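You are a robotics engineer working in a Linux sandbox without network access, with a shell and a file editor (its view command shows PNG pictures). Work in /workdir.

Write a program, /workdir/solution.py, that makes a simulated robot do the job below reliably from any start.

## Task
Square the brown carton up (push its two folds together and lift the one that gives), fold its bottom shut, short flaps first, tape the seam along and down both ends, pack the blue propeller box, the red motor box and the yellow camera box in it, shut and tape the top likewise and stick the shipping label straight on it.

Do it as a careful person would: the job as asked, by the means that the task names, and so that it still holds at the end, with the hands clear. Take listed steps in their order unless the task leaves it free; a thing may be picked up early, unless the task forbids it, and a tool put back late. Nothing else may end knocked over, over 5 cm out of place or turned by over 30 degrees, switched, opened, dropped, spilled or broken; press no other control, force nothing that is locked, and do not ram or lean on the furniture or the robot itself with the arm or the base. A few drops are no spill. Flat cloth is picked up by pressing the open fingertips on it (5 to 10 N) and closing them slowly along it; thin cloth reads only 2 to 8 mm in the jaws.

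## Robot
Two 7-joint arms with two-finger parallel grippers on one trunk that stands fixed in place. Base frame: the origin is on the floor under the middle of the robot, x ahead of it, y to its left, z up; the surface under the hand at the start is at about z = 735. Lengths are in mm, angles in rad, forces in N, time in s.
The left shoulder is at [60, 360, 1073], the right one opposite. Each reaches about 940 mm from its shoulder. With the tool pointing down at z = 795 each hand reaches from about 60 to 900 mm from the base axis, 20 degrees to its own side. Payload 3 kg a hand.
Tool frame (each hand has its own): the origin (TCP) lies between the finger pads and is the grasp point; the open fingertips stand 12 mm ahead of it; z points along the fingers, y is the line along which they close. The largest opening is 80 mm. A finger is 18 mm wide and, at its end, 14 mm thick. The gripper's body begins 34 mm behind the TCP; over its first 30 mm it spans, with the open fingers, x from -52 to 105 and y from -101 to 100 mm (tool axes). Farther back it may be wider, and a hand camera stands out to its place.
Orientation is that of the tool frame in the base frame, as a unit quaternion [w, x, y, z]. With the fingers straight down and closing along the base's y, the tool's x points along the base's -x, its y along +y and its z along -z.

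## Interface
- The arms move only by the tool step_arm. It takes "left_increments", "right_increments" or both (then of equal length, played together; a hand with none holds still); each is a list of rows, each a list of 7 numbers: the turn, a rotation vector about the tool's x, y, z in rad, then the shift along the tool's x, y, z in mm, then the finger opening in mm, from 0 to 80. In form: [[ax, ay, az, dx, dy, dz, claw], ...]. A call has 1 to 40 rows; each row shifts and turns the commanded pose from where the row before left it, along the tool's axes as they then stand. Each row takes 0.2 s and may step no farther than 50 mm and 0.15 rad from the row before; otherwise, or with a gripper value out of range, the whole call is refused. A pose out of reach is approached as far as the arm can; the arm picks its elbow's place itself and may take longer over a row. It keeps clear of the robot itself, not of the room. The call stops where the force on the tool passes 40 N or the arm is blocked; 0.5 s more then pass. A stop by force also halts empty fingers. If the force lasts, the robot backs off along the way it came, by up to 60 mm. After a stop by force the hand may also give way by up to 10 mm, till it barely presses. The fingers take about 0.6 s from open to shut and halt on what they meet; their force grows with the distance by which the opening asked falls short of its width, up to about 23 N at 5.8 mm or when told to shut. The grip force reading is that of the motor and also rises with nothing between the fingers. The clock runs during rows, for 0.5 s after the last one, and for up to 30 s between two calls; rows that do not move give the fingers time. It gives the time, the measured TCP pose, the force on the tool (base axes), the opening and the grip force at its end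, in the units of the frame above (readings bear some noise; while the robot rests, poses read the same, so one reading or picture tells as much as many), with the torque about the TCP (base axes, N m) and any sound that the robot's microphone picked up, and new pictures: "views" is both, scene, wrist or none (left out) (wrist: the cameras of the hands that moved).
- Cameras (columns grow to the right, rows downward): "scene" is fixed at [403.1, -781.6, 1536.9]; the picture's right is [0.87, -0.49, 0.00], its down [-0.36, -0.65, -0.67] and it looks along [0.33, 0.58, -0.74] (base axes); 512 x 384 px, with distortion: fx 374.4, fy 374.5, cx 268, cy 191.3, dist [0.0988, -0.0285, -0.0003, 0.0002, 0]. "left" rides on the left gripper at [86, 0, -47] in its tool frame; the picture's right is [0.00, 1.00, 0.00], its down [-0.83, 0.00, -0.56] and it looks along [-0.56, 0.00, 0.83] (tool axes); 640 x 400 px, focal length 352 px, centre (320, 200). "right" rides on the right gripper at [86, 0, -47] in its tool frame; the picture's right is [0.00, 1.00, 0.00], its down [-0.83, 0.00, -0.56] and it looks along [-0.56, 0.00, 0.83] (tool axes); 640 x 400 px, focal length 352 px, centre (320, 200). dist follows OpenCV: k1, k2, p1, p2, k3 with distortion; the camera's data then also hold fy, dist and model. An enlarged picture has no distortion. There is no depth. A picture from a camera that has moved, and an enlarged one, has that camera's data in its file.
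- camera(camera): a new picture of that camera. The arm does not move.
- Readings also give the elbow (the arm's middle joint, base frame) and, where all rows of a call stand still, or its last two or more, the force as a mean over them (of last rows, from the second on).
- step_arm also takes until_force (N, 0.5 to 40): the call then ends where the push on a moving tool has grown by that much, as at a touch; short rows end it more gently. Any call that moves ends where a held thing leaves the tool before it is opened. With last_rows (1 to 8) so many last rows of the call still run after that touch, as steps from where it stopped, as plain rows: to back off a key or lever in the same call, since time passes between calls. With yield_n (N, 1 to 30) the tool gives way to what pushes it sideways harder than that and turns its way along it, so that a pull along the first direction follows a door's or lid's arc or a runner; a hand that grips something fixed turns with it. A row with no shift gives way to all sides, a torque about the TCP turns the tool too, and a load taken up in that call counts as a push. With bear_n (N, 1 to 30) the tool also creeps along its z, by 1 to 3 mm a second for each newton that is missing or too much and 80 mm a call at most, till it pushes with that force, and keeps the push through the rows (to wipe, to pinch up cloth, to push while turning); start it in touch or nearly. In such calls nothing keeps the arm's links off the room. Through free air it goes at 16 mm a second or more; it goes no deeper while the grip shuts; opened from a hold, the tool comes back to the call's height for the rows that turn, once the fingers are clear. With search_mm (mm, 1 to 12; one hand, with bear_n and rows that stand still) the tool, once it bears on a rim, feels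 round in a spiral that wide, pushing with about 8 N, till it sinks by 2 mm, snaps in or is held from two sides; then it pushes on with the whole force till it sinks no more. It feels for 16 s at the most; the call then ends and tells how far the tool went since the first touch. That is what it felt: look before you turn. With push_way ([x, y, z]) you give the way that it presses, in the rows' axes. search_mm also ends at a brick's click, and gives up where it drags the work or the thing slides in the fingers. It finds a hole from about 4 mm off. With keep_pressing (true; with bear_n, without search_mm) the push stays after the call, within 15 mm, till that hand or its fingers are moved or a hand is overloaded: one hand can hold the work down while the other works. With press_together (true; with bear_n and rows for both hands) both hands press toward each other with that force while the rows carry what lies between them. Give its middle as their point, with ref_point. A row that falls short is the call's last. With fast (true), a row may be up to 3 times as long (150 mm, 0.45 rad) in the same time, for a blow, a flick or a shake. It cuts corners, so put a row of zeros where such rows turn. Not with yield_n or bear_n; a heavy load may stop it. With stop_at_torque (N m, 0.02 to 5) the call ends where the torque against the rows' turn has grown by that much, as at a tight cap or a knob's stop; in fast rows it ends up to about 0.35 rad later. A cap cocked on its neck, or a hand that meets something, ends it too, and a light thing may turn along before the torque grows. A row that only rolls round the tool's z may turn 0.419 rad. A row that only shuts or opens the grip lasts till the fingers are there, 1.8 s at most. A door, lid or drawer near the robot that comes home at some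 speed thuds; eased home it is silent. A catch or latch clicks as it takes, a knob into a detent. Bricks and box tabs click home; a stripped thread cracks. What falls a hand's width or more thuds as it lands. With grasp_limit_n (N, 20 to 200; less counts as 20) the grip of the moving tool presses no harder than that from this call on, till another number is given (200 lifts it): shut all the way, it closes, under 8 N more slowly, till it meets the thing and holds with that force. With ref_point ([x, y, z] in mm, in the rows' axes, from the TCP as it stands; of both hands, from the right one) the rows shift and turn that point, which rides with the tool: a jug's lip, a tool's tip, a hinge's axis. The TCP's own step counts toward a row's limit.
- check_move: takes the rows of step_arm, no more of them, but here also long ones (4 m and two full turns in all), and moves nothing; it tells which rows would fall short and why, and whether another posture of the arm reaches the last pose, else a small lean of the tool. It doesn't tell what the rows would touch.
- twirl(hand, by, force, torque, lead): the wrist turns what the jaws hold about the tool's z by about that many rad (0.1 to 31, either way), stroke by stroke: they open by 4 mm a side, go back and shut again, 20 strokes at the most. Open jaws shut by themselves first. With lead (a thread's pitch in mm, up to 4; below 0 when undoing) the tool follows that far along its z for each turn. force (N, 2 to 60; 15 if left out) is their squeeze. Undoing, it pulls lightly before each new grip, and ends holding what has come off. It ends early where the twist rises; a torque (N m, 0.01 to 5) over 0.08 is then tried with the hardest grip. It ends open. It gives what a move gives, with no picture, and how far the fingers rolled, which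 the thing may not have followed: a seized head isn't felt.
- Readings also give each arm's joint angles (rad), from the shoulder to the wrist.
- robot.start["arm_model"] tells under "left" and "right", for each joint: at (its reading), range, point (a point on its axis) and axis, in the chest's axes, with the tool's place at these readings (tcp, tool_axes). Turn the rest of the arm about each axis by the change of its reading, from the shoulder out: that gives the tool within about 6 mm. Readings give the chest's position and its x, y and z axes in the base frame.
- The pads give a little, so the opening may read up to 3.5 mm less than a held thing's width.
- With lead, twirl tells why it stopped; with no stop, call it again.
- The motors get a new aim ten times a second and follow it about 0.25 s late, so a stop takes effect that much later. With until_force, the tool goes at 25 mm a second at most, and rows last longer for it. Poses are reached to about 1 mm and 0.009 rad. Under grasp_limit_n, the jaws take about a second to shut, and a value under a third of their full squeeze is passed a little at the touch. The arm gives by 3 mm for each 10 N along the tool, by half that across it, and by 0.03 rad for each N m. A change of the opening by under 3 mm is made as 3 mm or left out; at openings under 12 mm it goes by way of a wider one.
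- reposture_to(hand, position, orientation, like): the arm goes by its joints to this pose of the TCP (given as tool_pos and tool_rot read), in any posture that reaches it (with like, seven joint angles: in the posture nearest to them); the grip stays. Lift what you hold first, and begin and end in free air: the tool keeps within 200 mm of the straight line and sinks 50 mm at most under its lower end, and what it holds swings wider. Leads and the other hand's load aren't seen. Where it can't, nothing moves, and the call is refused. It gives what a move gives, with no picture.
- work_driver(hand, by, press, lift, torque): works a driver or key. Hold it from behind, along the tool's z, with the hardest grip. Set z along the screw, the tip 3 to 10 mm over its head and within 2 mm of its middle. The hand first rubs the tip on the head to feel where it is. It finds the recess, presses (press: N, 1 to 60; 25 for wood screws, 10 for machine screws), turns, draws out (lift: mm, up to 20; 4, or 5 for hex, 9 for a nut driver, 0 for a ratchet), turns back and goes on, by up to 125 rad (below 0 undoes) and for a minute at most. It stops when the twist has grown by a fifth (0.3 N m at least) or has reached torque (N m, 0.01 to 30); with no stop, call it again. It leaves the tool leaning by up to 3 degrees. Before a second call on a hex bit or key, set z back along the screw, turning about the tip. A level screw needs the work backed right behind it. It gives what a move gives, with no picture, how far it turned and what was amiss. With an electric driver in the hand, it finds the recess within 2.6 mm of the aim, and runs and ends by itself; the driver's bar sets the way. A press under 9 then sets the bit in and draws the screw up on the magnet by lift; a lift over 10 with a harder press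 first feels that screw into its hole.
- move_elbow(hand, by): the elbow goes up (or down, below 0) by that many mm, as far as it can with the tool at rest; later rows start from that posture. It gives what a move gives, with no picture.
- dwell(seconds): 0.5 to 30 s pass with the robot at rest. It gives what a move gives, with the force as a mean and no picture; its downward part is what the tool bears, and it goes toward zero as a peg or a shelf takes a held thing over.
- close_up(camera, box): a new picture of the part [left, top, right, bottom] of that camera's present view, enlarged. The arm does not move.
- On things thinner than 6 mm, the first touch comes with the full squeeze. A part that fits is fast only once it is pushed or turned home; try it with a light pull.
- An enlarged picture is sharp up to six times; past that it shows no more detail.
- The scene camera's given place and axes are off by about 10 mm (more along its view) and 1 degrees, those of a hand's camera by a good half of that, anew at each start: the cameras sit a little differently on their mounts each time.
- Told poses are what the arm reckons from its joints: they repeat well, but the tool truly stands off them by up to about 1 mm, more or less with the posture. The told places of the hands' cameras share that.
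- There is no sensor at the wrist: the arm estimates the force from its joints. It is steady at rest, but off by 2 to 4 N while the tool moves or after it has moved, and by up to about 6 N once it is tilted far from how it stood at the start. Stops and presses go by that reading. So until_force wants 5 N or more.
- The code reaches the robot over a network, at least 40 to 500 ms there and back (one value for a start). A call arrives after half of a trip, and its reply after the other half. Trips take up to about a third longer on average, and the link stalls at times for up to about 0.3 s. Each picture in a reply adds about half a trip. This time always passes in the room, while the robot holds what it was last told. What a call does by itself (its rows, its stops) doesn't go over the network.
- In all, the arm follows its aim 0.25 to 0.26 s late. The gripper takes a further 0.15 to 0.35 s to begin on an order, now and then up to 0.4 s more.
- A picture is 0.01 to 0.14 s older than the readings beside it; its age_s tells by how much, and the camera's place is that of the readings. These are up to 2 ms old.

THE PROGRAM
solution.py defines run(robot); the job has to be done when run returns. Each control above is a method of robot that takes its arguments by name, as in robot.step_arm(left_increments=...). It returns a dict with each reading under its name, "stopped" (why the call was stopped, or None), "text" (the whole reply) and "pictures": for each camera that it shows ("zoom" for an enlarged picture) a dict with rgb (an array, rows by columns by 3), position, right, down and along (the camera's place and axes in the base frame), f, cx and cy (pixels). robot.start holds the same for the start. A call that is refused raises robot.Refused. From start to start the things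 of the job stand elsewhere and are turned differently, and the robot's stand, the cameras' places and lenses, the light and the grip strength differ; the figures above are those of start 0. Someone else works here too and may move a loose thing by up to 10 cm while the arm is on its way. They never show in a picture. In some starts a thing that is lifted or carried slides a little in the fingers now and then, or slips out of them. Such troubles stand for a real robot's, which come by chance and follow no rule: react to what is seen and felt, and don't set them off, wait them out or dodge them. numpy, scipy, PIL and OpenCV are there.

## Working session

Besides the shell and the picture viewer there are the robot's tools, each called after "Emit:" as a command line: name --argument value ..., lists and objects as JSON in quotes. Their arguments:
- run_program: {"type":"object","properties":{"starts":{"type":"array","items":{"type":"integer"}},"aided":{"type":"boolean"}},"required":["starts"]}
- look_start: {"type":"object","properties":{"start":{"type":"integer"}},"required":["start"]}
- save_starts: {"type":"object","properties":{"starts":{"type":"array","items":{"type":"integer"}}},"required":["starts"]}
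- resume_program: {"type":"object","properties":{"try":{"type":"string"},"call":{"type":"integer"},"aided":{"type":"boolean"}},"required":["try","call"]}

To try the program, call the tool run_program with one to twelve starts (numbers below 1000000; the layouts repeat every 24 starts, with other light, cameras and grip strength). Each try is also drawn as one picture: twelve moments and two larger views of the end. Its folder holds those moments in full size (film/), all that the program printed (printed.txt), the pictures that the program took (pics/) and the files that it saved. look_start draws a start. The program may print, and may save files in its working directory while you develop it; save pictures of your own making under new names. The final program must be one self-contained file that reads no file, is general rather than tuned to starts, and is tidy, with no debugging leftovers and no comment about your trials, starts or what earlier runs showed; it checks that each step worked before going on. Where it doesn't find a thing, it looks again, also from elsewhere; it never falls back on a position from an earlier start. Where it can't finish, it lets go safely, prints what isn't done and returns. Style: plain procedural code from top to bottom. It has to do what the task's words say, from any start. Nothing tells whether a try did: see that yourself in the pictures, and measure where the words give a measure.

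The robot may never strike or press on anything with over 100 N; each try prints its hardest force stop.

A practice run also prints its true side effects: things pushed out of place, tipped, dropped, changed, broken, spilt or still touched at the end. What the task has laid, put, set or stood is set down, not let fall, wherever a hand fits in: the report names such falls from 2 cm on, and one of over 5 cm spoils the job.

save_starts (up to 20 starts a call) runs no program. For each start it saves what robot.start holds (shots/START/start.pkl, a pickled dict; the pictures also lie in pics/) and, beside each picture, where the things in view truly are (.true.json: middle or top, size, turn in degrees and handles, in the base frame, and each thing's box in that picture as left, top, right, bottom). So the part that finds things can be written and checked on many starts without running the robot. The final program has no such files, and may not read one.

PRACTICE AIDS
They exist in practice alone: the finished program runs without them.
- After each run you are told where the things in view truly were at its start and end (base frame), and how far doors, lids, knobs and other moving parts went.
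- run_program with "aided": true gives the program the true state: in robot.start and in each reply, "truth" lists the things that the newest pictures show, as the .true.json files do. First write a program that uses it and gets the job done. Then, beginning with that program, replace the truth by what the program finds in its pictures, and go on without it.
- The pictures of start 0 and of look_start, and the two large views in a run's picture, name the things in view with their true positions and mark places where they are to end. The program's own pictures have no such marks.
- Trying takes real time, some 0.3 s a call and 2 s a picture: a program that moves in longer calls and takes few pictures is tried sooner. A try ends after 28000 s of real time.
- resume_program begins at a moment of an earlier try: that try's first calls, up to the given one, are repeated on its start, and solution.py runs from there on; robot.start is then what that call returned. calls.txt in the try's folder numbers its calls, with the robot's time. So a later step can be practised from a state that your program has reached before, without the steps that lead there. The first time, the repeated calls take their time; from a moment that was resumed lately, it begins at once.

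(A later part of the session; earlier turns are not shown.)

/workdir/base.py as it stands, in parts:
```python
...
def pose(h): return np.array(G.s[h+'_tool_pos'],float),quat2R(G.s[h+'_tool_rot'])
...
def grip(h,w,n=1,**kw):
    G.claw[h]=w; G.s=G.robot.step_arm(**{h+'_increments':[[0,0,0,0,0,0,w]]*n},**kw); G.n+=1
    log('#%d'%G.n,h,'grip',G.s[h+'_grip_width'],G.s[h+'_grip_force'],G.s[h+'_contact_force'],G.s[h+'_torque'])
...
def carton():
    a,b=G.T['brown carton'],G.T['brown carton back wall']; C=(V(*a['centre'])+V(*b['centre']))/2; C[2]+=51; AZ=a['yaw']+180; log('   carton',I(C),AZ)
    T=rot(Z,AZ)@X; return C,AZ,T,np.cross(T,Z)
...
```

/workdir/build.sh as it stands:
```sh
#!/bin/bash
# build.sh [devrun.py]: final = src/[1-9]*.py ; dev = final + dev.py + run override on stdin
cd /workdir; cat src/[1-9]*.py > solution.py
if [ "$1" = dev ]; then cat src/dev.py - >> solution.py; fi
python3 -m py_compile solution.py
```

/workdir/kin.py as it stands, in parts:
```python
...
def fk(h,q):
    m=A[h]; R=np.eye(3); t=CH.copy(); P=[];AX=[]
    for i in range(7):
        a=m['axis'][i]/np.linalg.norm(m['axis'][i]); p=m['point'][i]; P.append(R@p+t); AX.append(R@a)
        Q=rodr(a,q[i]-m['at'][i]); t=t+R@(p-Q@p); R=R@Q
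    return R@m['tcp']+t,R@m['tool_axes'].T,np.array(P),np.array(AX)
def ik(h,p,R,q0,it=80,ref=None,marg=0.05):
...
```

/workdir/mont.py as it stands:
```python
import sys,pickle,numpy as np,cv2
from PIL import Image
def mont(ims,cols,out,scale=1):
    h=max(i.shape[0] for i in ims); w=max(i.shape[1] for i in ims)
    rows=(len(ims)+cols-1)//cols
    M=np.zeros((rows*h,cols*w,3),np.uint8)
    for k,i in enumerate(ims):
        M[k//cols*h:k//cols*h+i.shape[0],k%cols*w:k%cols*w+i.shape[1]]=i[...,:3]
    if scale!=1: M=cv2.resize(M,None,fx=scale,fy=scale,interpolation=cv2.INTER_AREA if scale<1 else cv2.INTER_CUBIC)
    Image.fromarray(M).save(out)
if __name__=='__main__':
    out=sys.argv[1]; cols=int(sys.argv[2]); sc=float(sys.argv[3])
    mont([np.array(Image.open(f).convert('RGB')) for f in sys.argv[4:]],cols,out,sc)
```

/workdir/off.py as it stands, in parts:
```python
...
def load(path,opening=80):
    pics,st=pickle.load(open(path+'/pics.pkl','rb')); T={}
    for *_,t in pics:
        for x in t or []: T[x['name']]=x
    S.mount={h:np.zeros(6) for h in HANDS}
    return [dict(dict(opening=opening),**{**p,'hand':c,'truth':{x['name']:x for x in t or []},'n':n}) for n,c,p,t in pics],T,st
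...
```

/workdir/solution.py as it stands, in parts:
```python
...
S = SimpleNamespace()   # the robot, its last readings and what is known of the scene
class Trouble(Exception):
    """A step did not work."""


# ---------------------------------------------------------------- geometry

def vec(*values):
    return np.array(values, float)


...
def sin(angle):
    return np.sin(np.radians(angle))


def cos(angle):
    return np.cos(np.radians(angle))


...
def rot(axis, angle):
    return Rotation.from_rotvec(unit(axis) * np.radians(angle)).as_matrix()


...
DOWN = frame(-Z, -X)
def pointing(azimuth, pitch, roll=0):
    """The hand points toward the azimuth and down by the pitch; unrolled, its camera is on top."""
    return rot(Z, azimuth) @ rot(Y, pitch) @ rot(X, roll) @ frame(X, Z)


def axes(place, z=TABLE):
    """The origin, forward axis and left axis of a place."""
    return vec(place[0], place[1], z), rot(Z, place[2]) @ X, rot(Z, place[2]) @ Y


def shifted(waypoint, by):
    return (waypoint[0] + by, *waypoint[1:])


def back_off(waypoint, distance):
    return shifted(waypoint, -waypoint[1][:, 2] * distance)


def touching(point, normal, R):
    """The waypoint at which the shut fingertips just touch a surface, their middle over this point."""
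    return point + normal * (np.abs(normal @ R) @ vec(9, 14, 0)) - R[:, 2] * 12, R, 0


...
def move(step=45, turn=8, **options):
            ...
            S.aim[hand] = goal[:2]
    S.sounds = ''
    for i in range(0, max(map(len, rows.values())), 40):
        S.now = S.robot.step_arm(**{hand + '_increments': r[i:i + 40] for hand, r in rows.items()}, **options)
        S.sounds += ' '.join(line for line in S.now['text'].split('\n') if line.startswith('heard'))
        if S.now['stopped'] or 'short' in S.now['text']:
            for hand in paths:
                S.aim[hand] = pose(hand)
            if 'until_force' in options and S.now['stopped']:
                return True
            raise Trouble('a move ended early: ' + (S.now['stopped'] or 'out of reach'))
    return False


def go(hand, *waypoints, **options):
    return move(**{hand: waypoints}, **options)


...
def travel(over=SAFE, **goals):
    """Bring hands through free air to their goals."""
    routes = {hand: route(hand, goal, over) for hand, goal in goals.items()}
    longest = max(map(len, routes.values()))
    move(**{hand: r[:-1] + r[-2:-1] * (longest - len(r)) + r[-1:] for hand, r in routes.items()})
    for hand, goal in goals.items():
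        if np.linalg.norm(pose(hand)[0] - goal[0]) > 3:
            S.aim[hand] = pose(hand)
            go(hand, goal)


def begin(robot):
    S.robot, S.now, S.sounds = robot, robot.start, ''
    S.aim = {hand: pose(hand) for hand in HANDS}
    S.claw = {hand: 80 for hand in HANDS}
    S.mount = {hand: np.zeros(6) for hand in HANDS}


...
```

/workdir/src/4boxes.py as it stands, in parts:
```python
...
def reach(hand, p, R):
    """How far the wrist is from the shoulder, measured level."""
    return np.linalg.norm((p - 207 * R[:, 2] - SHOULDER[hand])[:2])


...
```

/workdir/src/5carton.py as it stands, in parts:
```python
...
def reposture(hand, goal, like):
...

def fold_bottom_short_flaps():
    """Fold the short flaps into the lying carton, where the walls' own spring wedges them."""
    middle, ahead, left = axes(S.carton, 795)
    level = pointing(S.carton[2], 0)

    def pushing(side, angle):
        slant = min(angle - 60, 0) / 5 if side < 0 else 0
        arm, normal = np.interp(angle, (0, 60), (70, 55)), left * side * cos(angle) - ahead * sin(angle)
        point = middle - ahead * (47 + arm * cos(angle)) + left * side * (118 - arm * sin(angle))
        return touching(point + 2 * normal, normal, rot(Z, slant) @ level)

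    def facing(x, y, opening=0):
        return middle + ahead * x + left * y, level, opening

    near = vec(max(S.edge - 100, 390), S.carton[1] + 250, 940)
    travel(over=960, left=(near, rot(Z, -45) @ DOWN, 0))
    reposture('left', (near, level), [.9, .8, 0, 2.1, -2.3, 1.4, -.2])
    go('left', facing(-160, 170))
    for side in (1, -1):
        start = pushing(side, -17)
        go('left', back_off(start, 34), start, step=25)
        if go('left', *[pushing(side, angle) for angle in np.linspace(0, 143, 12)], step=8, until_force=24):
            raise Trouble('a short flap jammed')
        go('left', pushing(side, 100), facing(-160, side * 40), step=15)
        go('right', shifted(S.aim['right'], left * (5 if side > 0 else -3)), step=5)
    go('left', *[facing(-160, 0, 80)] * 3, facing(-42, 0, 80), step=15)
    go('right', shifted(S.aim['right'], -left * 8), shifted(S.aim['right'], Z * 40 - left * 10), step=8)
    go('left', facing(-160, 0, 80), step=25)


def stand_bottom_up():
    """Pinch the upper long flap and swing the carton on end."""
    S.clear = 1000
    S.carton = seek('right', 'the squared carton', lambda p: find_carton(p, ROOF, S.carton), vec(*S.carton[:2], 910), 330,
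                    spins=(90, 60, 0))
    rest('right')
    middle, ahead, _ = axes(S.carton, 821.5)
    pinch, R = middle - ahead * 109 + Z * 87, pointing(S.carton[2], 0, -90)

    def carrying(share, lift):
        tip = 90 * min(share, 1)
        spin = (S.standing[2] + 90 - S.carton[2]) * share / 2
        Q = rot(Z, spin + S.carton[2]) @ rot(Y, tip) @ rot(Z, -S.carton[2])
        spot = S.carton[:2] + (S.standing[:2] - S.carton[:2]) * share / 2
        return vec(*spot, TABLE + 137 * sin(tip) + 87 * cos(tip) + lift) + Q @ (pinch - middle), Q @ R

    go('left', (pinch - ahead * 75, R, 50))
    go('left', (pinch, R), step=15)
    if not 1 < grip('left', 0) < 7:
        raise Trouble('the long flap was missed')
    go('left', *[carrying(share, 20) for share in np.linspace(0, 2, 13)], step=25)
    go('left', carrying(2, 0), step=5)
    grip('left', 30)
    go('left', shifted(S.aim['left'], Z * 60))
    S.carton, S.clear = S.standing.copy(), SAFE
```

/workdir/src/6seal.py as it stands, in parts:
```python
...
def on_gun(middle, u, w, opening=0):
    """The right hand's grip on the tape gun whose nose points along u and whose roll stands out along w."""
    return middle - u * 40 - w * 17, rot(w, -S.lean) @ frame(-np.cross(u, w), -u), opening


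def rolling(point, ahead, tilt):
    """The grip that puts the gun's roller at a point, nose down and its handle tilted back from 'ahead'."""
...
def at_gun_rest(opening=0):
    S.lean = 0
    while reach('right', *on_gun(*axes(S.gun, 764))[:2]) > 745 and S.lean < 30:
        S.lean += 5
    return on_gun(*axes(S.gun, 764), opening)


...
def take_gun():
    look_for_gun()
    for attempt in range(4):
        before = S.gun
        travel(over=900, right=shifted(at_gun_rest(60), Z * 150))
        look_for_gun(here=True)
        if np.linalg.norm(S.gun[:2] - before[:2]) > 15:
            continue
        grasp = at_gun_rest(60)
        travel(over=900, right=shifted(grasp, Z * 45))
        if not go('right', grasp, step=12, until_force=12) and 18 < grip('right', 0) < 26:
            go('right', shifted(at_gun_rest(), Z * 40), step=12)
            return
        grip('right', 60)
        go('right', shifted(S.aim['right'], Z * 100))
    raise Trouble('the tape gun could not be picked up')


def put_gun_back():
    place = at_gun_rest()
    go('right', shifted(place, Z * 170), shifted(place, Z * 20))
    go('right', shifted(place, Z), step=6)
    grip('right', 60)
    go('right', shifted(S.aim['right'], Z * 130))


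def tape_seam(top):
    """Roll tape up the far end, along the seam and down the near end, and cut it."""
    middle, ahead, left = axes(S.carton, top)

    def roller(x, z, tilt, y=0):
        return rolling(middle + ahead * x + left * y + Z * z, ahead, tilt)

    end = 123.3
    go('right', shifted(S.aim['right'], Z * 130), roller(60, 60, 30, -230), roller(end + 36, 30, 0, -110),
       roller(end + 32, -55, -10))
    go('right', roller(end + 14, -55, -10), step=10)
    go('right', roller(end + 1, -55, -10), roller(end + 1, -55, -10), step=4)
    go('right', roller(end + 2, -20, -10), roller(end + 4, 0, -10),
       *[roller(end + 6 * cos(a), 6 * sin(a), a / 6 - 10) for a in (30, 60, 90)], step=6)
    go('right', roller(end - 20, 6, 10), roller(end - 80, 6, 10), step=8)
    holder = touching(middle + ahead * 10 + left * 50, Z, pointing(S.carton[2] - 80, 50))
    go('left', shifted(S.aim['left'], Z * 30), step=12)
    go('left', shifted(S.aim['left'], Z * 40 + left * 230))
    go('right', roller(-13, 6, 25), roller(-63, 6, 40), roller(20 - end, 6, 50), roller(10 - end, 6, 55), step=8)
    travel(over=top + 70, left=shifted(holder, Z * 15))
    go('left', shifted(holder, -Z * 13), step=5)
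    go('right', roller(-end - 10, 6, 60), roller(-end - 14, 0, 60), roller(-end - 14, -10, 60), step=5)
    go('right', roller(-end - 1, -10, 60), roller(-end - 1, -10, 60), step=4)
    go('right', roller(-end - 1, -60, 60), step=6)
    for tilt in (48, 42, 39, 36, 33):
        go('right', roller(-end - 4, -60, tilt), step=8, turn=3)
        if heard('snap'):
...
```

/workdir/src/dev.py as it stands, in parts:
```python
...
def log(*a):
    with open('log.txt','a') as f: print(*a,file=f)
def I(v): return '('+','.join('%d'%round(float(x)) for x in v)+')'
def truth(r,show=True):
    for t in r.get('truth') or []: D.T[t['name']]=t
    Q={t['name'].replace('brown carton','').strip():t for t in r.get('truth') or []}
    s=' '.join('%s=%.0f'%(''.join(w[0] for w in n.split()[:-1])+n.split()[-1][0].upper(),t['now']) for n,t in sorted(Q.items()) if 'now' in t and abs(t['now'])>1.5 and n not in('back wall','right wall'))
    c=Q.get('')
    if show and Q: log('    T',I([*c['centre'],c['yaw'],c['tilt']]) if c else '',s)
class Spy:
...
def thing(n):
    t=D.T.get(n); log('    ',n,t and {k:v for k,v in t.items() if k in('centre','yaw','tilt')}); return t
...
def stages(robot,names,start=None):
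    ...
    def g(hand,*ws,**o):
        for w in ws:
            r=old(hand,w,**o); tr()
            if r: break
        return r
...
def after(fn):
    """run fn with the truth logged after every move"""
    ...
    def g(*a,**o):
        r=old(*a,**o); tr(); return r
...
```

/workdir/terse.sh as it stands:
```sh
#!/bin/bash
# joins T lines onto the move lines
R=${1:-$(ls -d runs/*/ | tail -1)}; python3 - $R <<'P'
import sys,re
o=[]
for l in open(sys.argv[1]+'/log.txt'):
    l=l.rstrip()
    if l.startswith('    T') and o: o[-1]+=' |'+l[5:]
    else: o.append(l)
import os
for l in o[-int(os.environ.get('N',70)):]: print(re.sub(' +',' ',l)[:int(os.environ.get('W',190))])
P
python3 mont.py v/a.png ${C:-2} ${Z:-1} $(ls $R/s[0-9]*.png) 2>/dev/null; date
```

```bash
cd /workdir && W=170 ./terse.sh 2>/dev/null
```

```text
#67 l(391,158,941) e(1,1,1) F(2,0,1) g0 | (548,-94,737,-90,0) lW=89
#69 l(390,158,941) e(0,0,1) F(-2,-2,-1) g0 j4!0.05
#70 l(389,80,794) e(0,0,-1) F(-2,-2,-1) g0 | (548,-94,737,-90,0) lW=89
#72 l(428,62,794) e(0,0,-1) F(-1,-2,-2) g0 | (548,-94,737,-90,0) lW=89
#74 l(522,-19,794) e(-3,-1,-2) F(-7,-1,-1) g0 | (548,-94,737,-91,0) lbF=136 lW=89
#76 l(387,-50,794) e(-1,1,-1) F(-1,-2,-1) g0 | (548,-94,737,-91,0) lbF=72 lW=89
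#78 r(548,-108,924) e(3,1,12) F(1,-3,21) g80 | (548,-94,737,-91,0) lbF=72 lW=91
#80 l(423,-239,793) e(-2,1,-2) F(-1,0,0) g0 | (548,-94,737,-91,0) lbF=72 lW=91
#82 l(520,-166,794) e(-3,0,-1) F(-5,0,0) g0 | (548,-94,737,-91,0) lbF=72 lW=91 rbF=133
#84 l(386,-130,794) e(-1,1,-1) F(-1,-2,-1) g0 | (548,-94,737,-91,0) lbF=72 lW=91 rbF=70
#86 r(548,-112,924) e(3,1,12) F(1,-1,22) g80 | (548,-94,737,-91,0) lbF=72 lW=90 rbF=70
#88 l(503,-92,793) e(-2,0,-2) F(-5,-1,-1) g80 | (548,-94,737,-91,0) lbF=103 lW=90 rbF=102
#90 r(546,-122,954) e(1,0,2) F(2,0,0) g80 | (560,-95,737,-92,0) lbF=93 lW=88 rbF=94
#92 l(387,-90,794) e(0,1,-1) F(-1,-2,-2) g80 | (560,-95,737,-92,0) lbF=86 lW=88 rbF=70
#94 r(547,-167,1153) e(0,1,2) F(1,0,1) g80
#96 r(420,-480,1091) e(0,0,1) F(1,0,2) g80
#97 l(375,-98,907) e(0,0,-2) F(-2,-1,-2) g50
#98 l(450,-100,907) e(0,0,-2) F(-2,-1,-1) g50
#99 l(451,-101,909) e(0,0,1) F(-1,-2,3) g3
#100 l(628,-43,1000) e(0,0,-1) F(0,0,0) g3
#101 l(628,-45,984) e(-1,-1,2) F(-2,1,8) g3
#102 l(627,-45,983) e(-1,-1,2) F(1,0,1) g30
#103 l(628,-44,1040) e(0,0,-1) F(2,1,0) g30 | (606,-218,871,-4,90) lbF=71 lW=88 rbF=70
 carton est [ 622. -130. -4.] q0.81 true front ([606.0, -218.0, 871.0], -4.0) back [625.0, -45.0, 871.0]
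== stand_bottom_up call 104 t=261
 q [ 0.01 0.64 0.83 1.44 -0.48 1.27 0.81] [ 0.34 -0.65 -0.58 2.54 -0.36 1.19 -0. ]
#105 l(633,24,1003) e(0,0,-2) F(2,0,2) g0 r(612,-284,1007) e(1,0,3) F(0,-1,-1) g0
#106 l(630,-14,979) e(0,0,-1) F(1,2,2) g0 r(615,-246,983) e(1,-1,3) F(1,-1,-2) g0
#107 l(633,-34,982) e(8,54,39) F(1,4,2) g0 r(618,-227,986) e(-1,-54,44) F(-1,-5,0) g0 stopped in row 7 (right hand): the force on the tool changed by as much as was asked
FAIL Trouble('the long flaps jammed') [('shut_bottom', 1005), ('fold_long_flaps', 892)]
 q [-0.44 0.78 1.07 1.89 0.59 0.52 1.37] [ 0.6 0.28 -0.65 2.13 1.32 1.26 0.83]
 snap s01 | (605,-216,871,-4,90) bbF=6 fbF=7 lbF=72 lW=90 rbF=70
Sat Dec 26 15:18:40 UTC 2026
```

```bash
cd /workdir && python3 - <<'E'
p='src/5carton.py'; s=open(p).read()
a=s.index("def fold_bottom_short_flaps"); b=s.index("def stand_bottom_up")
s=s[:a]+'''def crease_bottom_short_flaps():
    """Fold the short flaps into the lying carton, so far that they spring back to a right angle."""
    middle, ahead, left = axes(S.carton, 795)
    level = pointing(S.carton[2], 0)

    def pushing(side, angle):
        """The hand slants round the far flap's tip at first, and toward the end wall at last."""
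        slant = np.interp(angle, (-15, 60, 90, 165), (-15 * (side < 0), 0, 0, 24 * side))
        arm = np.interp(angle, (0, 60, 110, 170), (70, 56, 47, 44))
        normal = left * side * cos(angle) - ahead * sin(angle)
        point = middle - ahead * (47 + arm * cos(angle)) + left * side * (118 - arm * sin(angle))
        return touching(point + 2 * normal, normal, rot(Z, slant) @ level)

    def outside(y):
        return middle - ahead * 160 + left * y, level

    near = vec(max(S.edge - 100, 390), S.carton[1] + 250, 940)
    travel(over=960, left=(near, rot(Z, -45) @ DOWN, 0))
    reposture('left', (near, level), [.9, .8, 0, 2.1, -2.3, 1.4, -.2])
    go('left', outside(170))
    for side in (1, -1):
        start = pushing(side, -17)
        go('left', back_off(start, 34), start, step=25)
        if go('left', *[pushing(side, angle) for angle in np.linspace(0, 182, 16)], step=8, turn=4, until_force=24):
            raise Trouble('a short flap jammed')
        eased = shifted(pushing(side, 165), -ahead * 10)
        go('left', eased, shifted(eased, -ahead * 60), outside(side * 60), step=15)
        go('right', shifted(S.aim['right'], left * 5 if side > 0 else Z * 40 - left * 10), step=8)


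'''+s[b:]
open(p,'w').write(s)
E
./build.sh dev <<'E'
def run(robot): stages(robot,[lambda:after(crease_bottom_short_flaps),'stand_bottom_up',joints,'shut_bottom',sn,'take_gun',joints,'tape_bottom',sn,'put_gun_back',lambda:thing('red tape gun')],'/workdir/runs/049_start19/mark_true_up.pkl')
E
```

```text
(no output)
```

Emit:
resume_program --try "049_start19" --call 66 --aided true

```text
start 19: the program ran to its end; ended at 308 s after 53 calls; force stops 0; side effects: order carton back bottom is still touched; order carton front bottom is still touched; picture: runs/054_start19/film.png
truly, at the start (base frame, mm): brown carton middle [684.0, -137.0, 737.0], turned -121.0 degrees; blue propeller box middle [490.0, 69.0, 750.0], turned 89.0 degrees; brown carton inside top [646.0, -114.0, 823.0], turned -121.0 degrees; red motor box middle [598.0, 295.0, 752.0], turned -165.0 degrees; yellow camera box middle [572.0, 103.0, 752.0], turned -160.0 degrees; shipping label middle [752.0, 120.0, 810.0], turned -97.0 degrees; brown carton back bottom flap middle [515.0, -233.0, 747.0], turned to 0.0 degrees (shut 90.0, open 0.0); brown carton right bottom flap middle [500.0, -265.0, 740.0], turned to -0.0 degrees (shut 90.0, open 0.0); brown carton back wall middle [596.0, -282.0, 747.0], turned to 178.0 degrees (shut 90.0, open 0.0); label feeder middle [778.0, 117.0, 772.0], turned -97.0 degrees; brown carton right wall middle [577.0, -312.0, 740.0], turned to 2.0 degrees (shut 90.0, open 0.0); brown carton front bottom flap middle [604.0, -88.0, 737.0], turned to 0.0 degrees (shut 90.0, open 0.0); brown carton left bottom flap middle [625.0, -60.0, 744.0], turned to 0.0 degrees (shut 90.0, open 0.0); brown carton left wall middle [702.0, -107.0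, 744.0], turned to 2.0 degrees (shut 90.0, open 0.0); brown carton back top flap middle [676.0, -331.0, 747.0], turned to 0.0 degrees (shut 90.0, open 0.0); brown carton right top flap middle [654.0, -359.0, 740.0], turned to -0.0 degrees (shut 90.0, open 0.0)
truly, at the end (base frame, mm): brown carton middle [606.0, -216.0, 871.0], turned -4.0 degrees; blue propeller box middle [564.0, 403.0, 750.0], turned 180.0 degrees; brown carton inside top [613.0, -129.0, 916.0], turned -4.0 degrees; red motor box middle [598.0, 295.0, 752.0], turned -165.0 degrees; yellow camera box middle [729.0, 266.0, 752.0], turned -180.0 degrees; shipping label middle [752.0, 120.0, 810.0], turned -97.0 degrees; brown carton left bottom flap middle [537.0, -125.0, 916.0], turned to 92.5 degrees (shut 90.0, open 0.0); brown carton left wall middle [495.0, -120.0, 871.0], turned to 87.7 degrees (shut 90.0, open 0.0); brown carton front bottom flap middle [610.0, -172.0, 923.0], turned to 88.3 degrees (shut 90.0, open 0.0); brown carton back bottom flap middle [623.0, -86.0, 923.0], turned to 88.5 degrees (shut 90.0, open 0.0); brown carton back wall middle [626.0, -43.0, 871.0], turned to 92.3 degrees (shut 90.0, open 0.0); brown carton right bottom flap middle [695.0, -133.0, 918.0], turned to 90.0 degrees (shut 90.0, open 0.0); brown carton left top flap middle [495.0, -120.0, 782.0], turned to 0.0 degrees (shut 90.0, open 0.0); brown carton front top flap middle [606.0, -215.0, 778.0], turned to 0.9 degrees (shut 90.0, open 0.0); brown carton back top flap middle [626.0, -43.0, 778.0], turned to 0.5 degrees (shut 90.0, open 0.0); red tape gun middle [602.0, -578.0, 764.0], turned 21.0 degrees
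truly, parts that move: brown carton back bottom flap turns from 90 (shut) to 0 (open) degrees: 0 at the start, -2.8 to 90.3 on the way, 88.5 at the end; brown carton right bottom flap turns from 90 (shut) to 0 (open) degrees: -0 at the start, -0 to 165.8 on the way, 90 at the end; brown carton back wall turns from 90 (shut) to 0 (open) degrees: 178 at the start, 89.3 to 178 on the way, 92.3 at the end; brown carton right wall turns from 90 (shut) to 0 (open) degrees: 2 at the start, 2 to 90.7 on the way, 87.7 at the end; brown carton front bottom flap turns from 90 (shut) to 0 (open) degrees: 0 at the start, 0 to 90.3 on the way, 88.3 at the end; brown carton left bottom flap turns from 90 (shut) to 0 (open) degrees: 0 at the start, 0 to 172 on the way, 92.5 at the end; brown carton left wall turns from 90 (shut) to 0 (open) degrees: 2 at the start, 2 to 90.7 on the way, 87.7 at the end; brown carton back top flap turns from 90 (shut) to 0 (open) degrees: 0 at the start, -0.3 to 1.5 on the way, 0.5 at the end
```

```bash
cd /workdir && W=170 ./terse.sh 2>/dev/null
```

```text
#67 l(391,158,941) e(1,1,1) F(2,0,1) g0 | (548,-94,737,-90,0) lW=89
#69 l(390,157,940) e(0,0,0) F(-1,-2,-1) g0 j4!0.05
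#70 l(388,80,795) e(-1,0,0) F(-2,-2,-1) g0 | (548,-94,737,-90,0) lW=89
#72 l(428,63,795) e(0,1,0) F(-2,-1,-1) g0 | (548,-94,737,-90,0) lW=89
#74 l(533,5,796) e(-2,-3,1) F(-5,-6,0) g0 | (549,-94,737,-91,0) lbF=172 lW=89
#76 l(388,-30,794) e(0,1,-1) F(-1,-2,-1) g0 | (548,-94,737,-91,0) lbF=93 lW=89
#78 r(548,-108,924) e(3,2,12) F(2,-2,21) g80 | (548,-94,737,-91,0) lbF=93 lW=91
#80 l(424,-239,794) e(0,1,-1) F(-2,0,0) g0 | (548,-94,737,-91,0) lbF=93 lW=91
#82 l(532,-188,794) e(0,4,-1) F(-1,4,4) g0 the left forearm leant on something, up to 16 N | (551,-93,737,-92,0) lbF=93 lW=88 rbF=166
#84 l(386,-149,794) e(-1,1,-1) F(-2,-1,-1) g0 the left forearm leant on something, up to 15 N | (551,-93,737,-92,0) lbF=93 lW=90 rbF=88
#86 r(546,-120,954) e(1,0,2) F(1,0,2) g80 | (550,-92,737,-91,0) lbF=92 lW=88 rbF=88
#88 r(547,-168,1152) e(0,0,2) F(1,0,0) g80
#90 r(420,-480,1092) e(0,0,2) F(1,2,1) g80
#91 l(364,-93,908) e(0,1,-1) F(-1,-1,-1) g50
#92 l(439,-96,908) e(0,1,0) F(-1,-2,-1) g50
#93 l(439,-96,910) e(0,0,1) F(-2,-1,3) g3
#94 l(628,-43,1001) e(0,0,0) F(2,0,0) g3
#95 l(628,-44,984) e(0,0,4) F(-2,1,7) g3
#96 l(628,-44,984) e(0,0,3) F(0,0,1) g30
#97 l(628,-43,1041) e(0,0,0) F(0,0,1) g30 | (606,-217,871,-4,90) lbF=92 lW=88 rbF=88
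 carton est [ 622. -130. -4.] q0.65 true front ([606.0, -217.0, 871.0], -4.0) back [626.0, -44.0, 871.0]
== stand_bottom_up call 98 t=254
 q [-0.05 0.68 0.92 1.44 -0.55 1.29 0.84] [ 0.33 -0.65 -0.57 2.54 -0.36 1.19 -0. ]
#99 l(632,24,1005) e(-1,0,1) F(2,2,2) g0 r(612,-285,1007) e(0,-1,3) F(0,-2,-1) g0
#100 l(630,-14,981) e(-1,1,0) F(2,2,2) g0 r(614,-246,983) e(0,0,3) F(0,-2,-1) g0
#101 l(625,-87,945) e(0,0,3) F(2,3,8) g0 r(620,-173,948) e(1,0,6) F(0,-3,5) g0
#102 l(630,-7,1009) e(0,0,0) F(1,2,2) g0 r(614,-253,1012) e(1,0,2) F(1,1,-2) g0
#103 l(536,-124,1019) e(-1,0,0) F(1,1,2) g70 r(608,-314,1169) e(-1,0,2) F(1,-1,1) g80
#104 l(537,-125,936) e(0,-1,9) F(0,0,18) g28 | (606,-215,871,-4,90) bbF=90 fbF=90 lbF=92 lW=88 rbF=90
 carton est [ 614.1 -130.2 -4.8] q0.66 true front ([606.0, -215.0, 871.0], -4.0) back [626.0, -43.0, 871.0]
== shut_bottom call 106 t=280
 snap s01 | (606,-215,871,-4,90) bbF=90 fbF=90 lbF=92 lW=88 rbF=90
#108 r(504,-484,1002) e(-1,0,2) F(1,-2,1) g80
#110 r(630,-506,916) e(0,1,2) F(1,-1,1) g60
#112 r(632,-508,812) e(1,0,3) F(0,1,4) g60
#113 r(630,-508,809) e(-1,0,0) F(1,1,3) g60
#114 r(630,-508,764) e(-1,0,0) F(1,-2,3) g60
#115 r(630,-508,764) e(0,0,0) F(1,-2,3) g22
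#116 r(630,-508,803) e(-1,0,-1) F(0,-1,-1) g22 | (606,-216,871,-4,90) bbF=90 fbF=90 lbF=92 lW=88 rbF=90
 carton est [ 614.1 -130.2 -4.8] q0.64 true front ([606.0, -216.0, 871.0], -4.0) back [626.0, -43.0, 871.0]
== take_gun call 117 t=304
 q [ 0.14 0.71 0.8 1.64 -0.58 1.04 1.06] [ 0.12 0.59 -0.36 2.05 0.37 0.57 -0.62]
#118 r(627,-496,952) e(-206,-347,-90) F(0,-1,0) g0 stopped in row 5 (right hand): the held thing left the tool; the commanded pose is now the
FAIL Trouble('a move ended early: stopped in row 5 (right hand): the held thing left the tool; the commanded pose is now the measured one') [('tape_bottom', 1009), ('tape
 q [ 0.14 0.7 0.8 1.64 -0.58 1.04 1.06] [ 0.16 0.32 -0.44 1.98 0.28 0.98 -0.49]
 snap s02 | (606,-216,871,-4,90) bbF=88 fbF=88 lbF=92 lW=88 rbF=90
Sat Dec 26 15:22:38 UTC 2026
```

```bash
cd /workdir && cat kin.py | head -60; ls runs/054_start19/pics | tail -8; ls runs/03[0-5]*/pics | grep -c right
```

```text
import pickle,numpy as np
from scipy.spatial.transform import Rotation as Rot
M=pickle.load(open('/workdir/shots/0/start.pkl','rb'))['arm_model']; CH=np.array([0,0,1073.])
def rodr(a,t):
    K=np.array([[0,-a[2],a[1]],[a[2],0,-a[0]],[-a[1],a[0],0]]); return np.eye(3)+np.sin(t)*K+(1-np.cos(t))*K@K
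A={h:{k:np.array(v,float) for k,v in m.items()} for h,m in M.items()}
def fk(h,q):
    m=A[h]; R=np.eye(3); t=CH.copy(); P=[];AX=[]
    for i in range(7):
        a=m['axis'][i]/np.linalg.norm(m['axis'][i]); p=m['point'][i]; P.append(R@p+t); AX.append(R@a)
        Q=rodr(a,q[i]-m['at'][i]); t=t+R@(p-Q@p); R=R@Q
    return R@m['tcp']+t,R@m['tool_axes'].T,np.array(P),np.array(AX)
def ik(h,p,R,q0,it=80,ref=None,marg=0.05):
    q=np.array(q0,float); lo,hi=A[h]['range'].T; lo=lo+marg; hi=hi-marg
    for k in range(it):
        t,Rr,P,AX=fk(h,q); e=np.r_[(p-t)/300,Rot.from_matrix(R@Rr.T).as_rotvec()]
        J=np.vstack([np.cross(AX,t-P).T/300,AX.T]); Ji=J.T@np.linalg.inv(J@J.T+2e-3*np.eye(6))
        d=Ji@e
        if ref is not None and k<it-15: d+=(np.eye(7)-Ji@J)@(ref-q)*.2
        elif np.linalg.norm(e)<1e-3: break
        d*=min(1,.4/np.abs(d).max()); q=np.clip(q+d,lo,hi)
    return q,np.linalg.norm(e)
def margin(h,q):
    lo,hi=A[h]['range'].T; return np.minimum(q-lo,hi-q).min()
def sols(h,p,R,n=30,seed=0):
    r=np.random.default_rng(seed); lo,hi=A[h]['range'].T; out=[]; ref=np.array([0,0,0,1.9,0,1.2,-.7])
    for i in range(n):
        q,e=ik(h,np.array(p,float),R,r.uniform(lo,hi)*[.5,.5,.5,1,1,1,1],ref=ref)
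        if e<3e-3 and all(np.abs(q-o).max()>.4 for o in out): out.append(q)
    return out
140_right.json
140_right.png
142_right.json
142_right.png
149_scene.json
149_scene.png
151_scene.json
151_scene.png
0
```

```bash
cd /workdir && python3 - <<'E'
from kin import *
import solution as s
np.set_printoptions(suppress=True,precision=2)
q=np.array([.9,.8,0,2.1,-2.3,1.4,-.2])
for name,p,az in (('left end',(533,5,795),24),('right end',(532,-188,795),-24),('right 20',(528,-188,795),-18),('r 0',(580,-94,792),0)):
    R=s.pointing(az-.6,0)
    qq,e=ik('left',np.array(p,float),R,q); t,Rr,P,AX=fk('left',qq); print(name,qq,e,'\n  wrist',P[5].round(),'tool',((P[5]-t)@Rr).round(),'ax6',AX[5],'elbow',P[3].round())
E
```

```text
left end [ 0.9   0.86  0.1   1.96 -1.79  1.57 -0.33] 4.223413998341737e-05 
  wrist [332. -51. 878.] tool [  83.  -28. -207.] ax6 [ 0.38 -0.87  0.32] elbow [ 237.  126. 1216.]
right end [ 0.96  0.92  0.03  1.81 -2.56  1.23 -0.24] 1.4795889240586832e-05 
  wrist [353. -83. 880.] tool [  85.  -21. -207.] ax6 [-0.4  -0.88  0.24] elbow [ 231.  112. 1199.]
right 20 [ 0.97  0.93  0.06  1.79 -2.43  1.27 -0.31] 1.2404734572465332e-05 
  wrist [340. -97. 879.] tool [  84.  -27. -207.] ax6 [-0.3 -0.9  0.3] elbow [ 228.  108. 1195.]
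r 0 [ 0.9   0.92  0.04  1.82 -2.2   1.35 -0.34] 0.00026899596993304437 
  wrist [373. -63. 875.] tool [  83.  -29. -207.] ax6 [-0.01 -0.94  0.33] elbow [ 246.  122. 1197.]
```

```bash
cd /workdir && python3 - <<'E'
import pickle
P,S=pickle.load(open('runs/054_start19/pics.pkl','rb'))
for t in P[-1][3]:
    if 'gun' in t['name'] or 'tape' in t['name']: print(t)
E
python3 mont.py v/a.png 2 1 runs/054_start19/s01.png runs/054_start19/s02.png
```

```text
{'name': 'red tape gun', 'centre': [670.0, -484.0, 764.0], 'size': [307.0, 125.0, 58.0], 'yaw': 8.0, 'tilt': 0, 'foot_top_z': [735.0, 793.0], 'handles': [[579.0, -513.0, 764.0]]}
```

View /workdir/v/a.png

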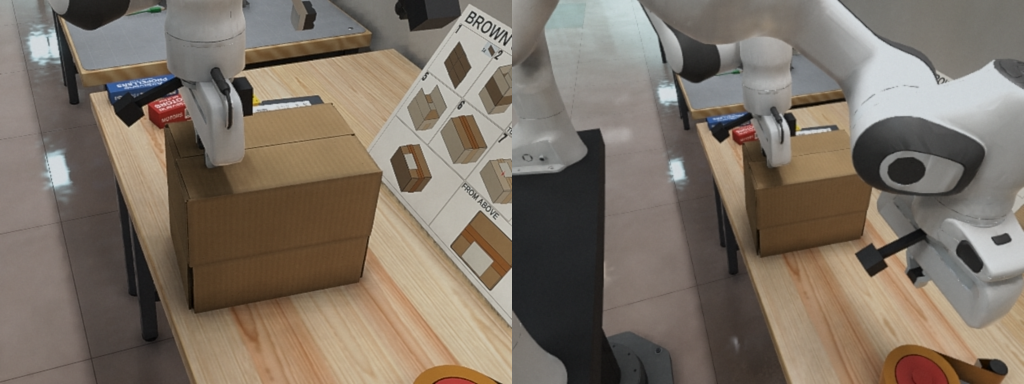

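```bash
cd /workdir && python3 - <<'E'
p='src/5carton.py'; s=open(p).read()
s=s.replace("0, 0, 24 * side))","0, 0, 20 * side))").replace("(70, 56, 47, 44)","(70, 56, 47, 42)")
open(p,'w').write(s)
p='src/1core.py'; s=open(p).read()
s=s.replace('''    """A step did not work."""
''','''    """A step did not work."""


class Slipped(Trouble):
    """What a hand held has left it."""
''')
s=s.replace('''            if 'until_force' in options and''','''            if 'left the tool' in S.now['text']:
                raise Slipped('a thing slipped out of the fingers')
            if 'until_force' in options and''')
open(p,'w').write(s)
p='src/6seal.py'; s=open(p).read()
s=s.replace('''    end = 123.3
    go('right', shifted(S.aim['right'], Z * 130), roller(60, 60, 30, -230), roller(end + 36, 30, 0, -110),
       roller(end + 32, -55, -10))
''','''    end = 123.3
    for attempt in range(4):
        take_gun()
        try:
            go('right', shifted(S.aim['right'], Z * 130), roller(60, 60, 30, -230), roller(end + 36, 30, 0, -110),
               roller(end + 32, -55, -10), step=30, turn=6)
            break
        except Slipped:
            grip('right', 80)
''')
s=s.replace('''    place = at_gun_rest()
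''','''    S.gun = S.gun_home
    place = at_gun_rest()
''')
s=s.replace('''        grasp = at_gun_rest(60)
''','''        S.gun_home = S.gun if S.gun_home is None else S.gun_home
        grasp = at_gun_rest(60)
''')
open(p,'w').write(s)
p='src/1core.py'; s=open(p).read()
s=s.replace("S.robot, S.now, S.sounds = robot, robot.start, ''","S.robot, S.now, S.sounds, S.gun_home = robot, robot.start, '', None")
open(p,'w').write(s)
p='src/dev.py'; s=open(p).read()
s=s.replace("""    if show and Q: log(""","""    g=Q.get('red tape gun')
    if g and g['centre'][2]>770:
        p,R=pose('right'); s+=' gun'+I((np.array(g['centre'])-p)@R)+' t%.0f'%(g['tilt']-np.degrees(np.arccos(-R[2,2])))
    s+=''.join(' '+n for n in Q if 'tape' in n and n!='red tape gun')
    if show and Q: log(""")
open(p,'w').write(s)
E
./build.sh dev <<'E'
def run(robot): stages(robot,[lambda:after(tape_bottom),sn,'put_gun_back',lambda:thing('red tape gun')],'/workdir/runs/054_start19/mark_shut_bottom.pkl')
E
```

```text
(no output)
```

Emit:
resume_program --try "054_start19" --call 106 --aided true

```text
start 19: the program ran to its end; ended at 331 s after 26 calls; force stops 0; side effects: order carton front bottom is still touched; order gun is still touched; picture: runs/055_start19/film.png
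truly, at the start (base frame, mm): brown carton middle [684.0, -137.0, 737.0], turned -121.0 degrees; blue propeller box middle [490.0, 69.0, 750.0], turned 89.0 degrees; brown carton inside top [646.0, -114.0, 823.0], turned -121.0 degrees; red motor box middle [598.0, 295.0, 752.0], turned -165.0 degrees; yellow camera box middle [572.0, 103.0, 752.0], turned -160.0 degrees; shipping label middle [752.0, 120.0, 810.0], turned -97.0 degrees; brown carton back bottom flap middle [515.0, -233.0, 747.0], turned to 0.0 degrees (shut 90.0, open 0.0); brown carton right bottom flap middle [500.0, -265.0, 740.0], turned to -0.0 degrees (shut 90.0, open 0.0); brown carton back wall middle [596.0, -282.0, 747.0], turned to 178.0 degrees (shut 90.0, open 0.0); label feeder middle [778.0, 117.0, 772.0], turned -97.0 degrees; brown carton right wall middle [577.0, -312.0, 740.0], turned to 2.0 degrees (shut 90.0, open 0.0); brown carton front bottom flap middle [604.0, -88.0, 737.0], turned to 0.0 degrees (shut 90.0, open 0.0); brown carton left bottom flap middle [625.0, -60.0, 744.0], turned to 0.0 degrees (shut 90.0, open 0.0); brown carton left wall middle [702.0, -107.0, 744.0], turned to 2.0 degrees (shut 90.0, open 0.0); brown carton back top flap middle [676.0, -331.0, 747.0], turned to 0.0 degrees (shut 90.0, open 0.0); brown carton right top flap middle [654.0, -359.0, 740.0], turned to -0.0 degrees (shut 90.0, open 0.0)
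truly, at the end (base frame, mm): brown carton middle [607.0, -214.0, 871.0], turned -4.0 degrees; blue propeller box middle [564.0, 403.0, 750.0], turned 180.0 degrees; brown carton inside top [613.0, -128.0, 916.0], turned -4.0 degrees; red motor box middle [598.0, 295.0, 752.0], turned -165.0 degrees; yellow camera box middle [729.0, 266.0, 752.0], turned -180.0 degrees; shipping label middle [752.0, 120.0, 810.0], turned -97.0 degrees; brown carton left bottom flap middle [538.0, -124.0, 916.0], turned to 92.5 degrees (shut 90.0, open 0.0); red tape gun middle [687.0, -119.0, 1082.0], turned 56.0 degrees; brown carton left wall middle [495.0, -119.0, 871.0], turned to 87.7 degrees (shut 90.0, open 0.0); brown carton front bottom flap middle [610.0, -172.0, 930.0], turned to 79.7 degrees (shut 90.0, open 0.0); brown carton back bottom flap middle [623.0, -85.0, 922.0], turned to 90.3 degrees (shut 90.0, open 0.0); brown carton back wall middle [626.0, -42.0, 871.0], turned to 92.3 degrees (shut 90.0, open 0.0); brown carton right bottom flap middle [695.0, -132.0, 918.0], turned to 90.0 degrees (shut 90.0, open 0.0); brown carton left top flap middle [495.0, -119.0, 782.0], turned to 0.0 degrees (shut 90.0, open 0.0); brown carton front top flap middle [607.0, -214.0, 778.0], turned to 0.1 degrees (shut 90.0, open 0.0); brown carton back top flap middle [626.0, -43.0, 778.0], turned to 1.3 degrees (shut 90.0, open 0.0)
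truly, parts that move: brown carton back bottom flap turns from 90 (shut) to 0 (open) degrees: 0 at the start, -2.8 to 90.3 on the way, 90.3 at the end; brown carton right bottom flap turns from 90 (shut) to 0 (open) degrees: -0 at the start, -0 to 165.8 on the way, 90 at the end; brown carton back wall turns from 90 (shut) to 0 (open) degrees: 178 at the start, 89.3 to 178 on the way, 92.3 at the end; brown carton right wall turns from 90 (shut) to 0 (open) degrees: 2 at the start, 2 to 90.7 on the way, 87.7 at the end; brown carton front bottom flap turns from 90 (shut) to 0 (open) degrees: 0 at the start, 0 to 90.3 on the way, 79.7 at the end; brown carton left bottom flap turns from 90 (shut) to 0 (open) degrees: 0 at the start, 0 to 172 on the way, 92.5 at the end; brown carton left wall turns from 90 (shut) to 0 (open) degrees: 2 at the start, 2 to 90.7 on the way, 87.7 at the end; brown carton back top flap turns from 90 (shut) to 0 (open) degrees: 0 at the start, -0.3 to 1.5 on the way, 1.3 at the end
```

```bash
cd /workdir && W=170 ./terse.sh 2>/dev/null
```

```text
#107 r(503,-484,1001) e(-1,0,2) F(1,-2,1) g80 | (606,-216,871,-4,90) bbF=90 fbF=90 lbF=92 lW=88 rbF=90
#110 r(631,-506,916) e(0,0,2) F(0,-1,1) g60 | (606,-216,871,-4,90) bbF=90 fbF=90 lbF=92 lW=88 rbF=90
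#113 r(630,-509,811) e(0,0,2) F(0,0,3) g60 | (606,-215,871,-4,90) bbF=90 fbF=90 lbF=92 lW=88 rbF=90
#115 r(630,-509,767) e(0,0,3) F(2,-2,2) g60 | (606,-215,871,-4,90) bbF=90 fbF=90 lbF=92 lW=88 rbF=90
#117 r(630,-509,767) e(0,0,3) F(2,-3,5) g22 | (606,-215,871,-4,90) bbF=90 fbF=90 lbF=92 lW=88 rbF=90
#119 r(630,-509,807) e(0,0,3) F(0,0,-2) g22 | (606,-215,871,-4,90) bbF=90 fbF=90 lbF=92 lW=88 rbF=90 gun(-42,18,13) t12
#121 r(834,-149,1045) e(0,-1,3) F(0,-3,-4) g22 | (606,-216,871,-4,90) bbF=90 fbF=90 lbF=92 lW=88 rbF=90 gun(-37,17,20) t20
#123 r(815,-148,1045) e(0,-1,3) F(1,-1,-5) g22 | (606,-216,871,-4,90) bbF=90 fbF=90 lbF=92 lW=88 rbF=90 gun(-38,17,19) t20
#125 r(803,-147,1045) e(1,-1,3) F(7,-3,-5) g23 | (606,-216,871,-4,90) bbF=90 fbF=90 lbF=92 lW=88 rbF=90 gun(-38,19,19) t20
#127 r(754,-142,1118) e(0,0,4) F(2,-2,-1) g22 | (606,-216,871,-4,90) bbF=90 fbF=90 lbF=92 lW=88 rbF=90 gun(-40,18,17) t17
#129 r(662,-134,1118) e(3,0,4) F(1,-2,2) g22 | (606,-216,871,-4,90) bbF=90 fbF=90 lbF=92 lW=88 rbF=90 gun(-40,17,17) t17
#131 l(537,-124,949) e(-1,0,-8) F(1,-1,2) g30
FAIL Trouble('a move ended early: out of reach') [('<lambda>', 1132), ('after', 1130), ('tape_bottom', 1023), ('tape_seam', 982), ('go', 146), ('g', 1128), ('move', 141)]
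 q [ 0.12 0.7 0.84 1.64 -0.58 1.07 1.06] [ 0.24 0.29 -0.21 1.97 1.7 1.52 0.71]
 snap s01 | (607,-214,871,-4,90) bbF=90 fbF=80 lbF=92 lW=88 rbF=90 gun(-40,17,17) t17
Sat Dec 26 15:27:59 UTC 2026
```

```bash
cd /workdir && for r in 027 031 035; do grep -E 'lW' runs/${r}_start8/log.txt | sed -n '1p;$p' | cut -c1-150; done; grep -n "gf\|grip_force" runs/026_start8/log.txt | head -3
```

```text
    T (625,-181,871,-16,90) bbF=90 fbF=90 lbF=91 lW=88 rbF=94
    T (625,-181,871,-16,90) bbF=90 fbF=90 lbF=91 lW=88 rbF=94
    T  bbF=90 fbF=90 lbF=91 lW=88 rbF=94
    T (631,-183,871,-15,90) bbF=90 fbF=90 lbF=91 lW=88
    T (629,-181,871,-15,90) bbF=90 fbF=90 lbF=90 lW=88 rbF=94
    T (629,-182,871,-15,90) bbF=90 fbF=90 lbF=90 lW=88 rbF=94
```

```bash
cd /workdir && python3 - <<'E'
p='src/6seal.py'; s=open(p).read()
s=s.replace('''    """The right hand's grip on the tape gun whose nose points along u and whose roll stands out along w."""
    return middle - u * 40 - w * 17, rot(w, -S.lean) @''','''    """The right hand's grip on the tape gun whose nose points along u and whose roll stands out along w.

    The hand leans back so far that the handle's end bears on it and the heavy nose cannot droop.
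    """
    return middle - u * 40 - w * 17, rot(w, -16) @''')
s=s.replace('''    S.lean = 0
    while reach('right', *on_gun(*axes(S.gun, 764))[:2]) > 745 and S.lean < 30:
        S.lean += 5
''','')
s=s.replace('''    at_gun_rest()
    points''','''    points''')
s=s.replace('''    go('right', roller(end - 20, 6, 10), roller(end - 80, 6, 10), step=8)''','''    go('right', roller(end - 20, 6, 5), roller(end - 55, 6, 5), step=8)''')
s=s.replace('''    go('left', shifted(S.aim['left'], Z * 30), step=12)
    go('left', shifted(S.aim['left'], Z * 40 + left * 230))
    go('right', roller(-13, 6, 25)''','''    go('left', shifted(S.aim['left'], Z * 18), shifted(S.aim['left'], Z * 35 - ahead * 20 + left * 40),
       shifted(S.aim['left'], Z * 50 + left * 230), step=25)
    go('right', roller(40, 6, 10), roller(-13, 6, 25)''')
open(p,'w').write(s)
p='src/1core.py'; s=open(p).read()
s=s.replace("pose(hand)[0] - goal[0]) > 3:","pose(hand)[0] - goal[0]) > 1.6:")
open(p,'w').write(s)
E
./build.sh; python3 - <<'E'
import json,glob,numpy as np, solution as s
out=[]
for n in range(24):
    T={}
    for f in glob.glob(f'/workdir/shots/{n}/pics/*.true.json'):
        d=json.load(open(f)); d=d if isinstance(d,list) else d.get('things',d)
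        for t in d: T[t['name']]=t
    g=T.get('red tape gun')
    if g:
        s.S.gun=s.vec(*g['centre'][:2],g['yaw']); out.append((n,*map(int,s.S.gun),int(s.reach('right',*s.at_gun_rest()[:2]))))
print(out)
E
./build.sh dev <<'E'
def run(robot): stages(robot,[lambda:after(tape_bottom),sn,'put_gun_back',lambda:thing('red tape gun')],'/workdir/runs/054_start19/mark_shut_bottom.pkl')
E
```

```text
[(6, 703, -563, 7, 595), (8, 719, -488, 5, 584), (10, 738, -514, 6, 610), (12, 659, -662, -2, 592), (14, 816, -506, 9, 686)]
```

Emit:
resume_program --try "054_start19" --call 106 --aided true

```text
start 19: the program ran to its end; ended at 393 s after 62 calls; force stops 0; side effects: none; picture: runs/056_start19/film.png
truly, at the start (base frame, mm): brown carton middle [684.0, -137.0, 737.0], turned -121.0 degrees; blue propeller box middle [490.0, 69.0, 750.0], turned 89.0 degrees; brown carton inside top [646.0, -114.0, 823.0], turned -121.0 degrees; red motor box middle [598.0, 295.0, 752.0], turned -165.0 degrees; yellow camera box middle [572.0, 103.0, 752.0], turned -160.0 degrees; shipping label middle [752.0, 120.0, 810.0], turned -97.0 degrees; brown carton back bottom flap middle [515.0, -233.0, 747.0], turned to 0.0 degrees (shut 90.0, open 0.0); brown carton right bottom flap middle [500.0, -265.0, 740.0], turned to -0.0 degrees (shut 90.0, open 0.0); brown carton back wall middle [596.0, -282.0, 747.0], turned to 178.0 degrees (shut 90.0, open 0.0); label feeder middle [778.0, 117.0, 772.0], turned -97.0 degrees; brown carton right wall middle [577.0, -312.0, 740.0], turned to 2.0 degrees (shut 90.0, open 0.0); brown carton front bottom flap middle [604.0, -88.0, 737.0], turned to 0.0 degrees (shut 90.0, open 0.0); brown carton left bottom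 flap middle [625.0, -60.0, 744.0], turned to 0.0 degrees (shut 90.0, open 0.0); brown carton left wall middle [702.0, -107.0, 744.0], turned to 2.0 degrees (shut 90.0, open 0.0); brown carton back top flap middle [676.0, -331.0, 747.0], turned to 0.0 degrees (shut 90.0, open 0.0); brown carton right top flap middle [654.0, -359.0, 740.0], turned to -0.0 degrees (shut 90.0, open 0.0)
truly, at the end (base frame, mm): brown carton middle [608.0, -214.0, 871.0], turned -4.0 degrees; brown carton inside top [614.0, -128.0, 916.0], turned -4.0 degrees; yellow camera box middle [729.0, 266.0, 752.0], turned -180.0 degrees; shipping label middle [752.0, 120.0, 810.0], turned -97.0 degrees; brown carton back bottom flap middle [623.0, -85.0, 922.0], turned to 90.3 degrees (shut 90.0, open 0.0); red tape gun middle [675.0, -483.0, 764.0], turned 7.0 degrees; brown carton back wall middle [626.0, -41.0, 871.0], turned to 92.2 degrees (shut 90.0, open 0.0); brown carton left bottom flap middle [539.0, -124.0, 916.0], turned to 92.5 degrees (shut 90.0, open 0.0); brown carton right bottom flap middle [696.0, -132.0, 918.0], turned to 90.6 degrees (shut 90.0, open 0.0); brown carton front bottom flap middle [611.0, -171.0, 922.0], turned to 90.3 degrees (shut 90.0, open 0.0); brown carton left wall middle [496.0, -119.0, 871.0], turned to 87.8 degrees (shut 90.0, open 0.0); brown carton left top flap middle [496.0, -119.0, 782.0], turned to 0.0 degrees (shut 90.0, open 0.0); brown carton front top flap middle [608.0, -214.0, 778.0], turned to -0.1 degrees (shut 90.0, open 0.0); label feeder middle [778.0, 117.0, 772.0], turned -97.0 degrees; leaflet middle [967.0, -162.0, 868.0], turned -91.0 degrees
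truly, parts that move: brown carton back bottom flap turns from 90 (shut) to 0 (open) degrees: 0 at the start, 0 to 90.3 on the way, 90.3 at the end; brown carton right bottom flap turns from 90 (shut) to 0 (open) degrees: -0 at the start, -0 to 90.6 on the way, 90.6 at the end; brown carton back wall turns from 90 (shut) to 0 (open) degrees: 178 at the start, 92.2 to 178 on the way, 92.2 at the end; brown carton right wall turns from 90 (shut) to 0 (open) degrees: 2 at the start, 2 to 87.7 on the way, 87.7 at the end; brown carton front bottom flap turns from 90 (shut) to 0 (open) degrees: 0 at the start, 0 to 90.3 on the way, 90.3 at the end; brown carton left bottom flap turns from 90 (shut) to 0 (open) degrees: 0 at the start, 0 to 92.5 on the way, 92.5 at the end; brown carton left wall turns from 90 (shut) to 0 (open) degrees: 2 at the start, 2 to 87.8 on the way, 87.8 at the end; brown carton back top flap turns from 90 (shut) to 0 (open) degrees: 0 at the start, 0 to 0 on the way, 0 at the end
```

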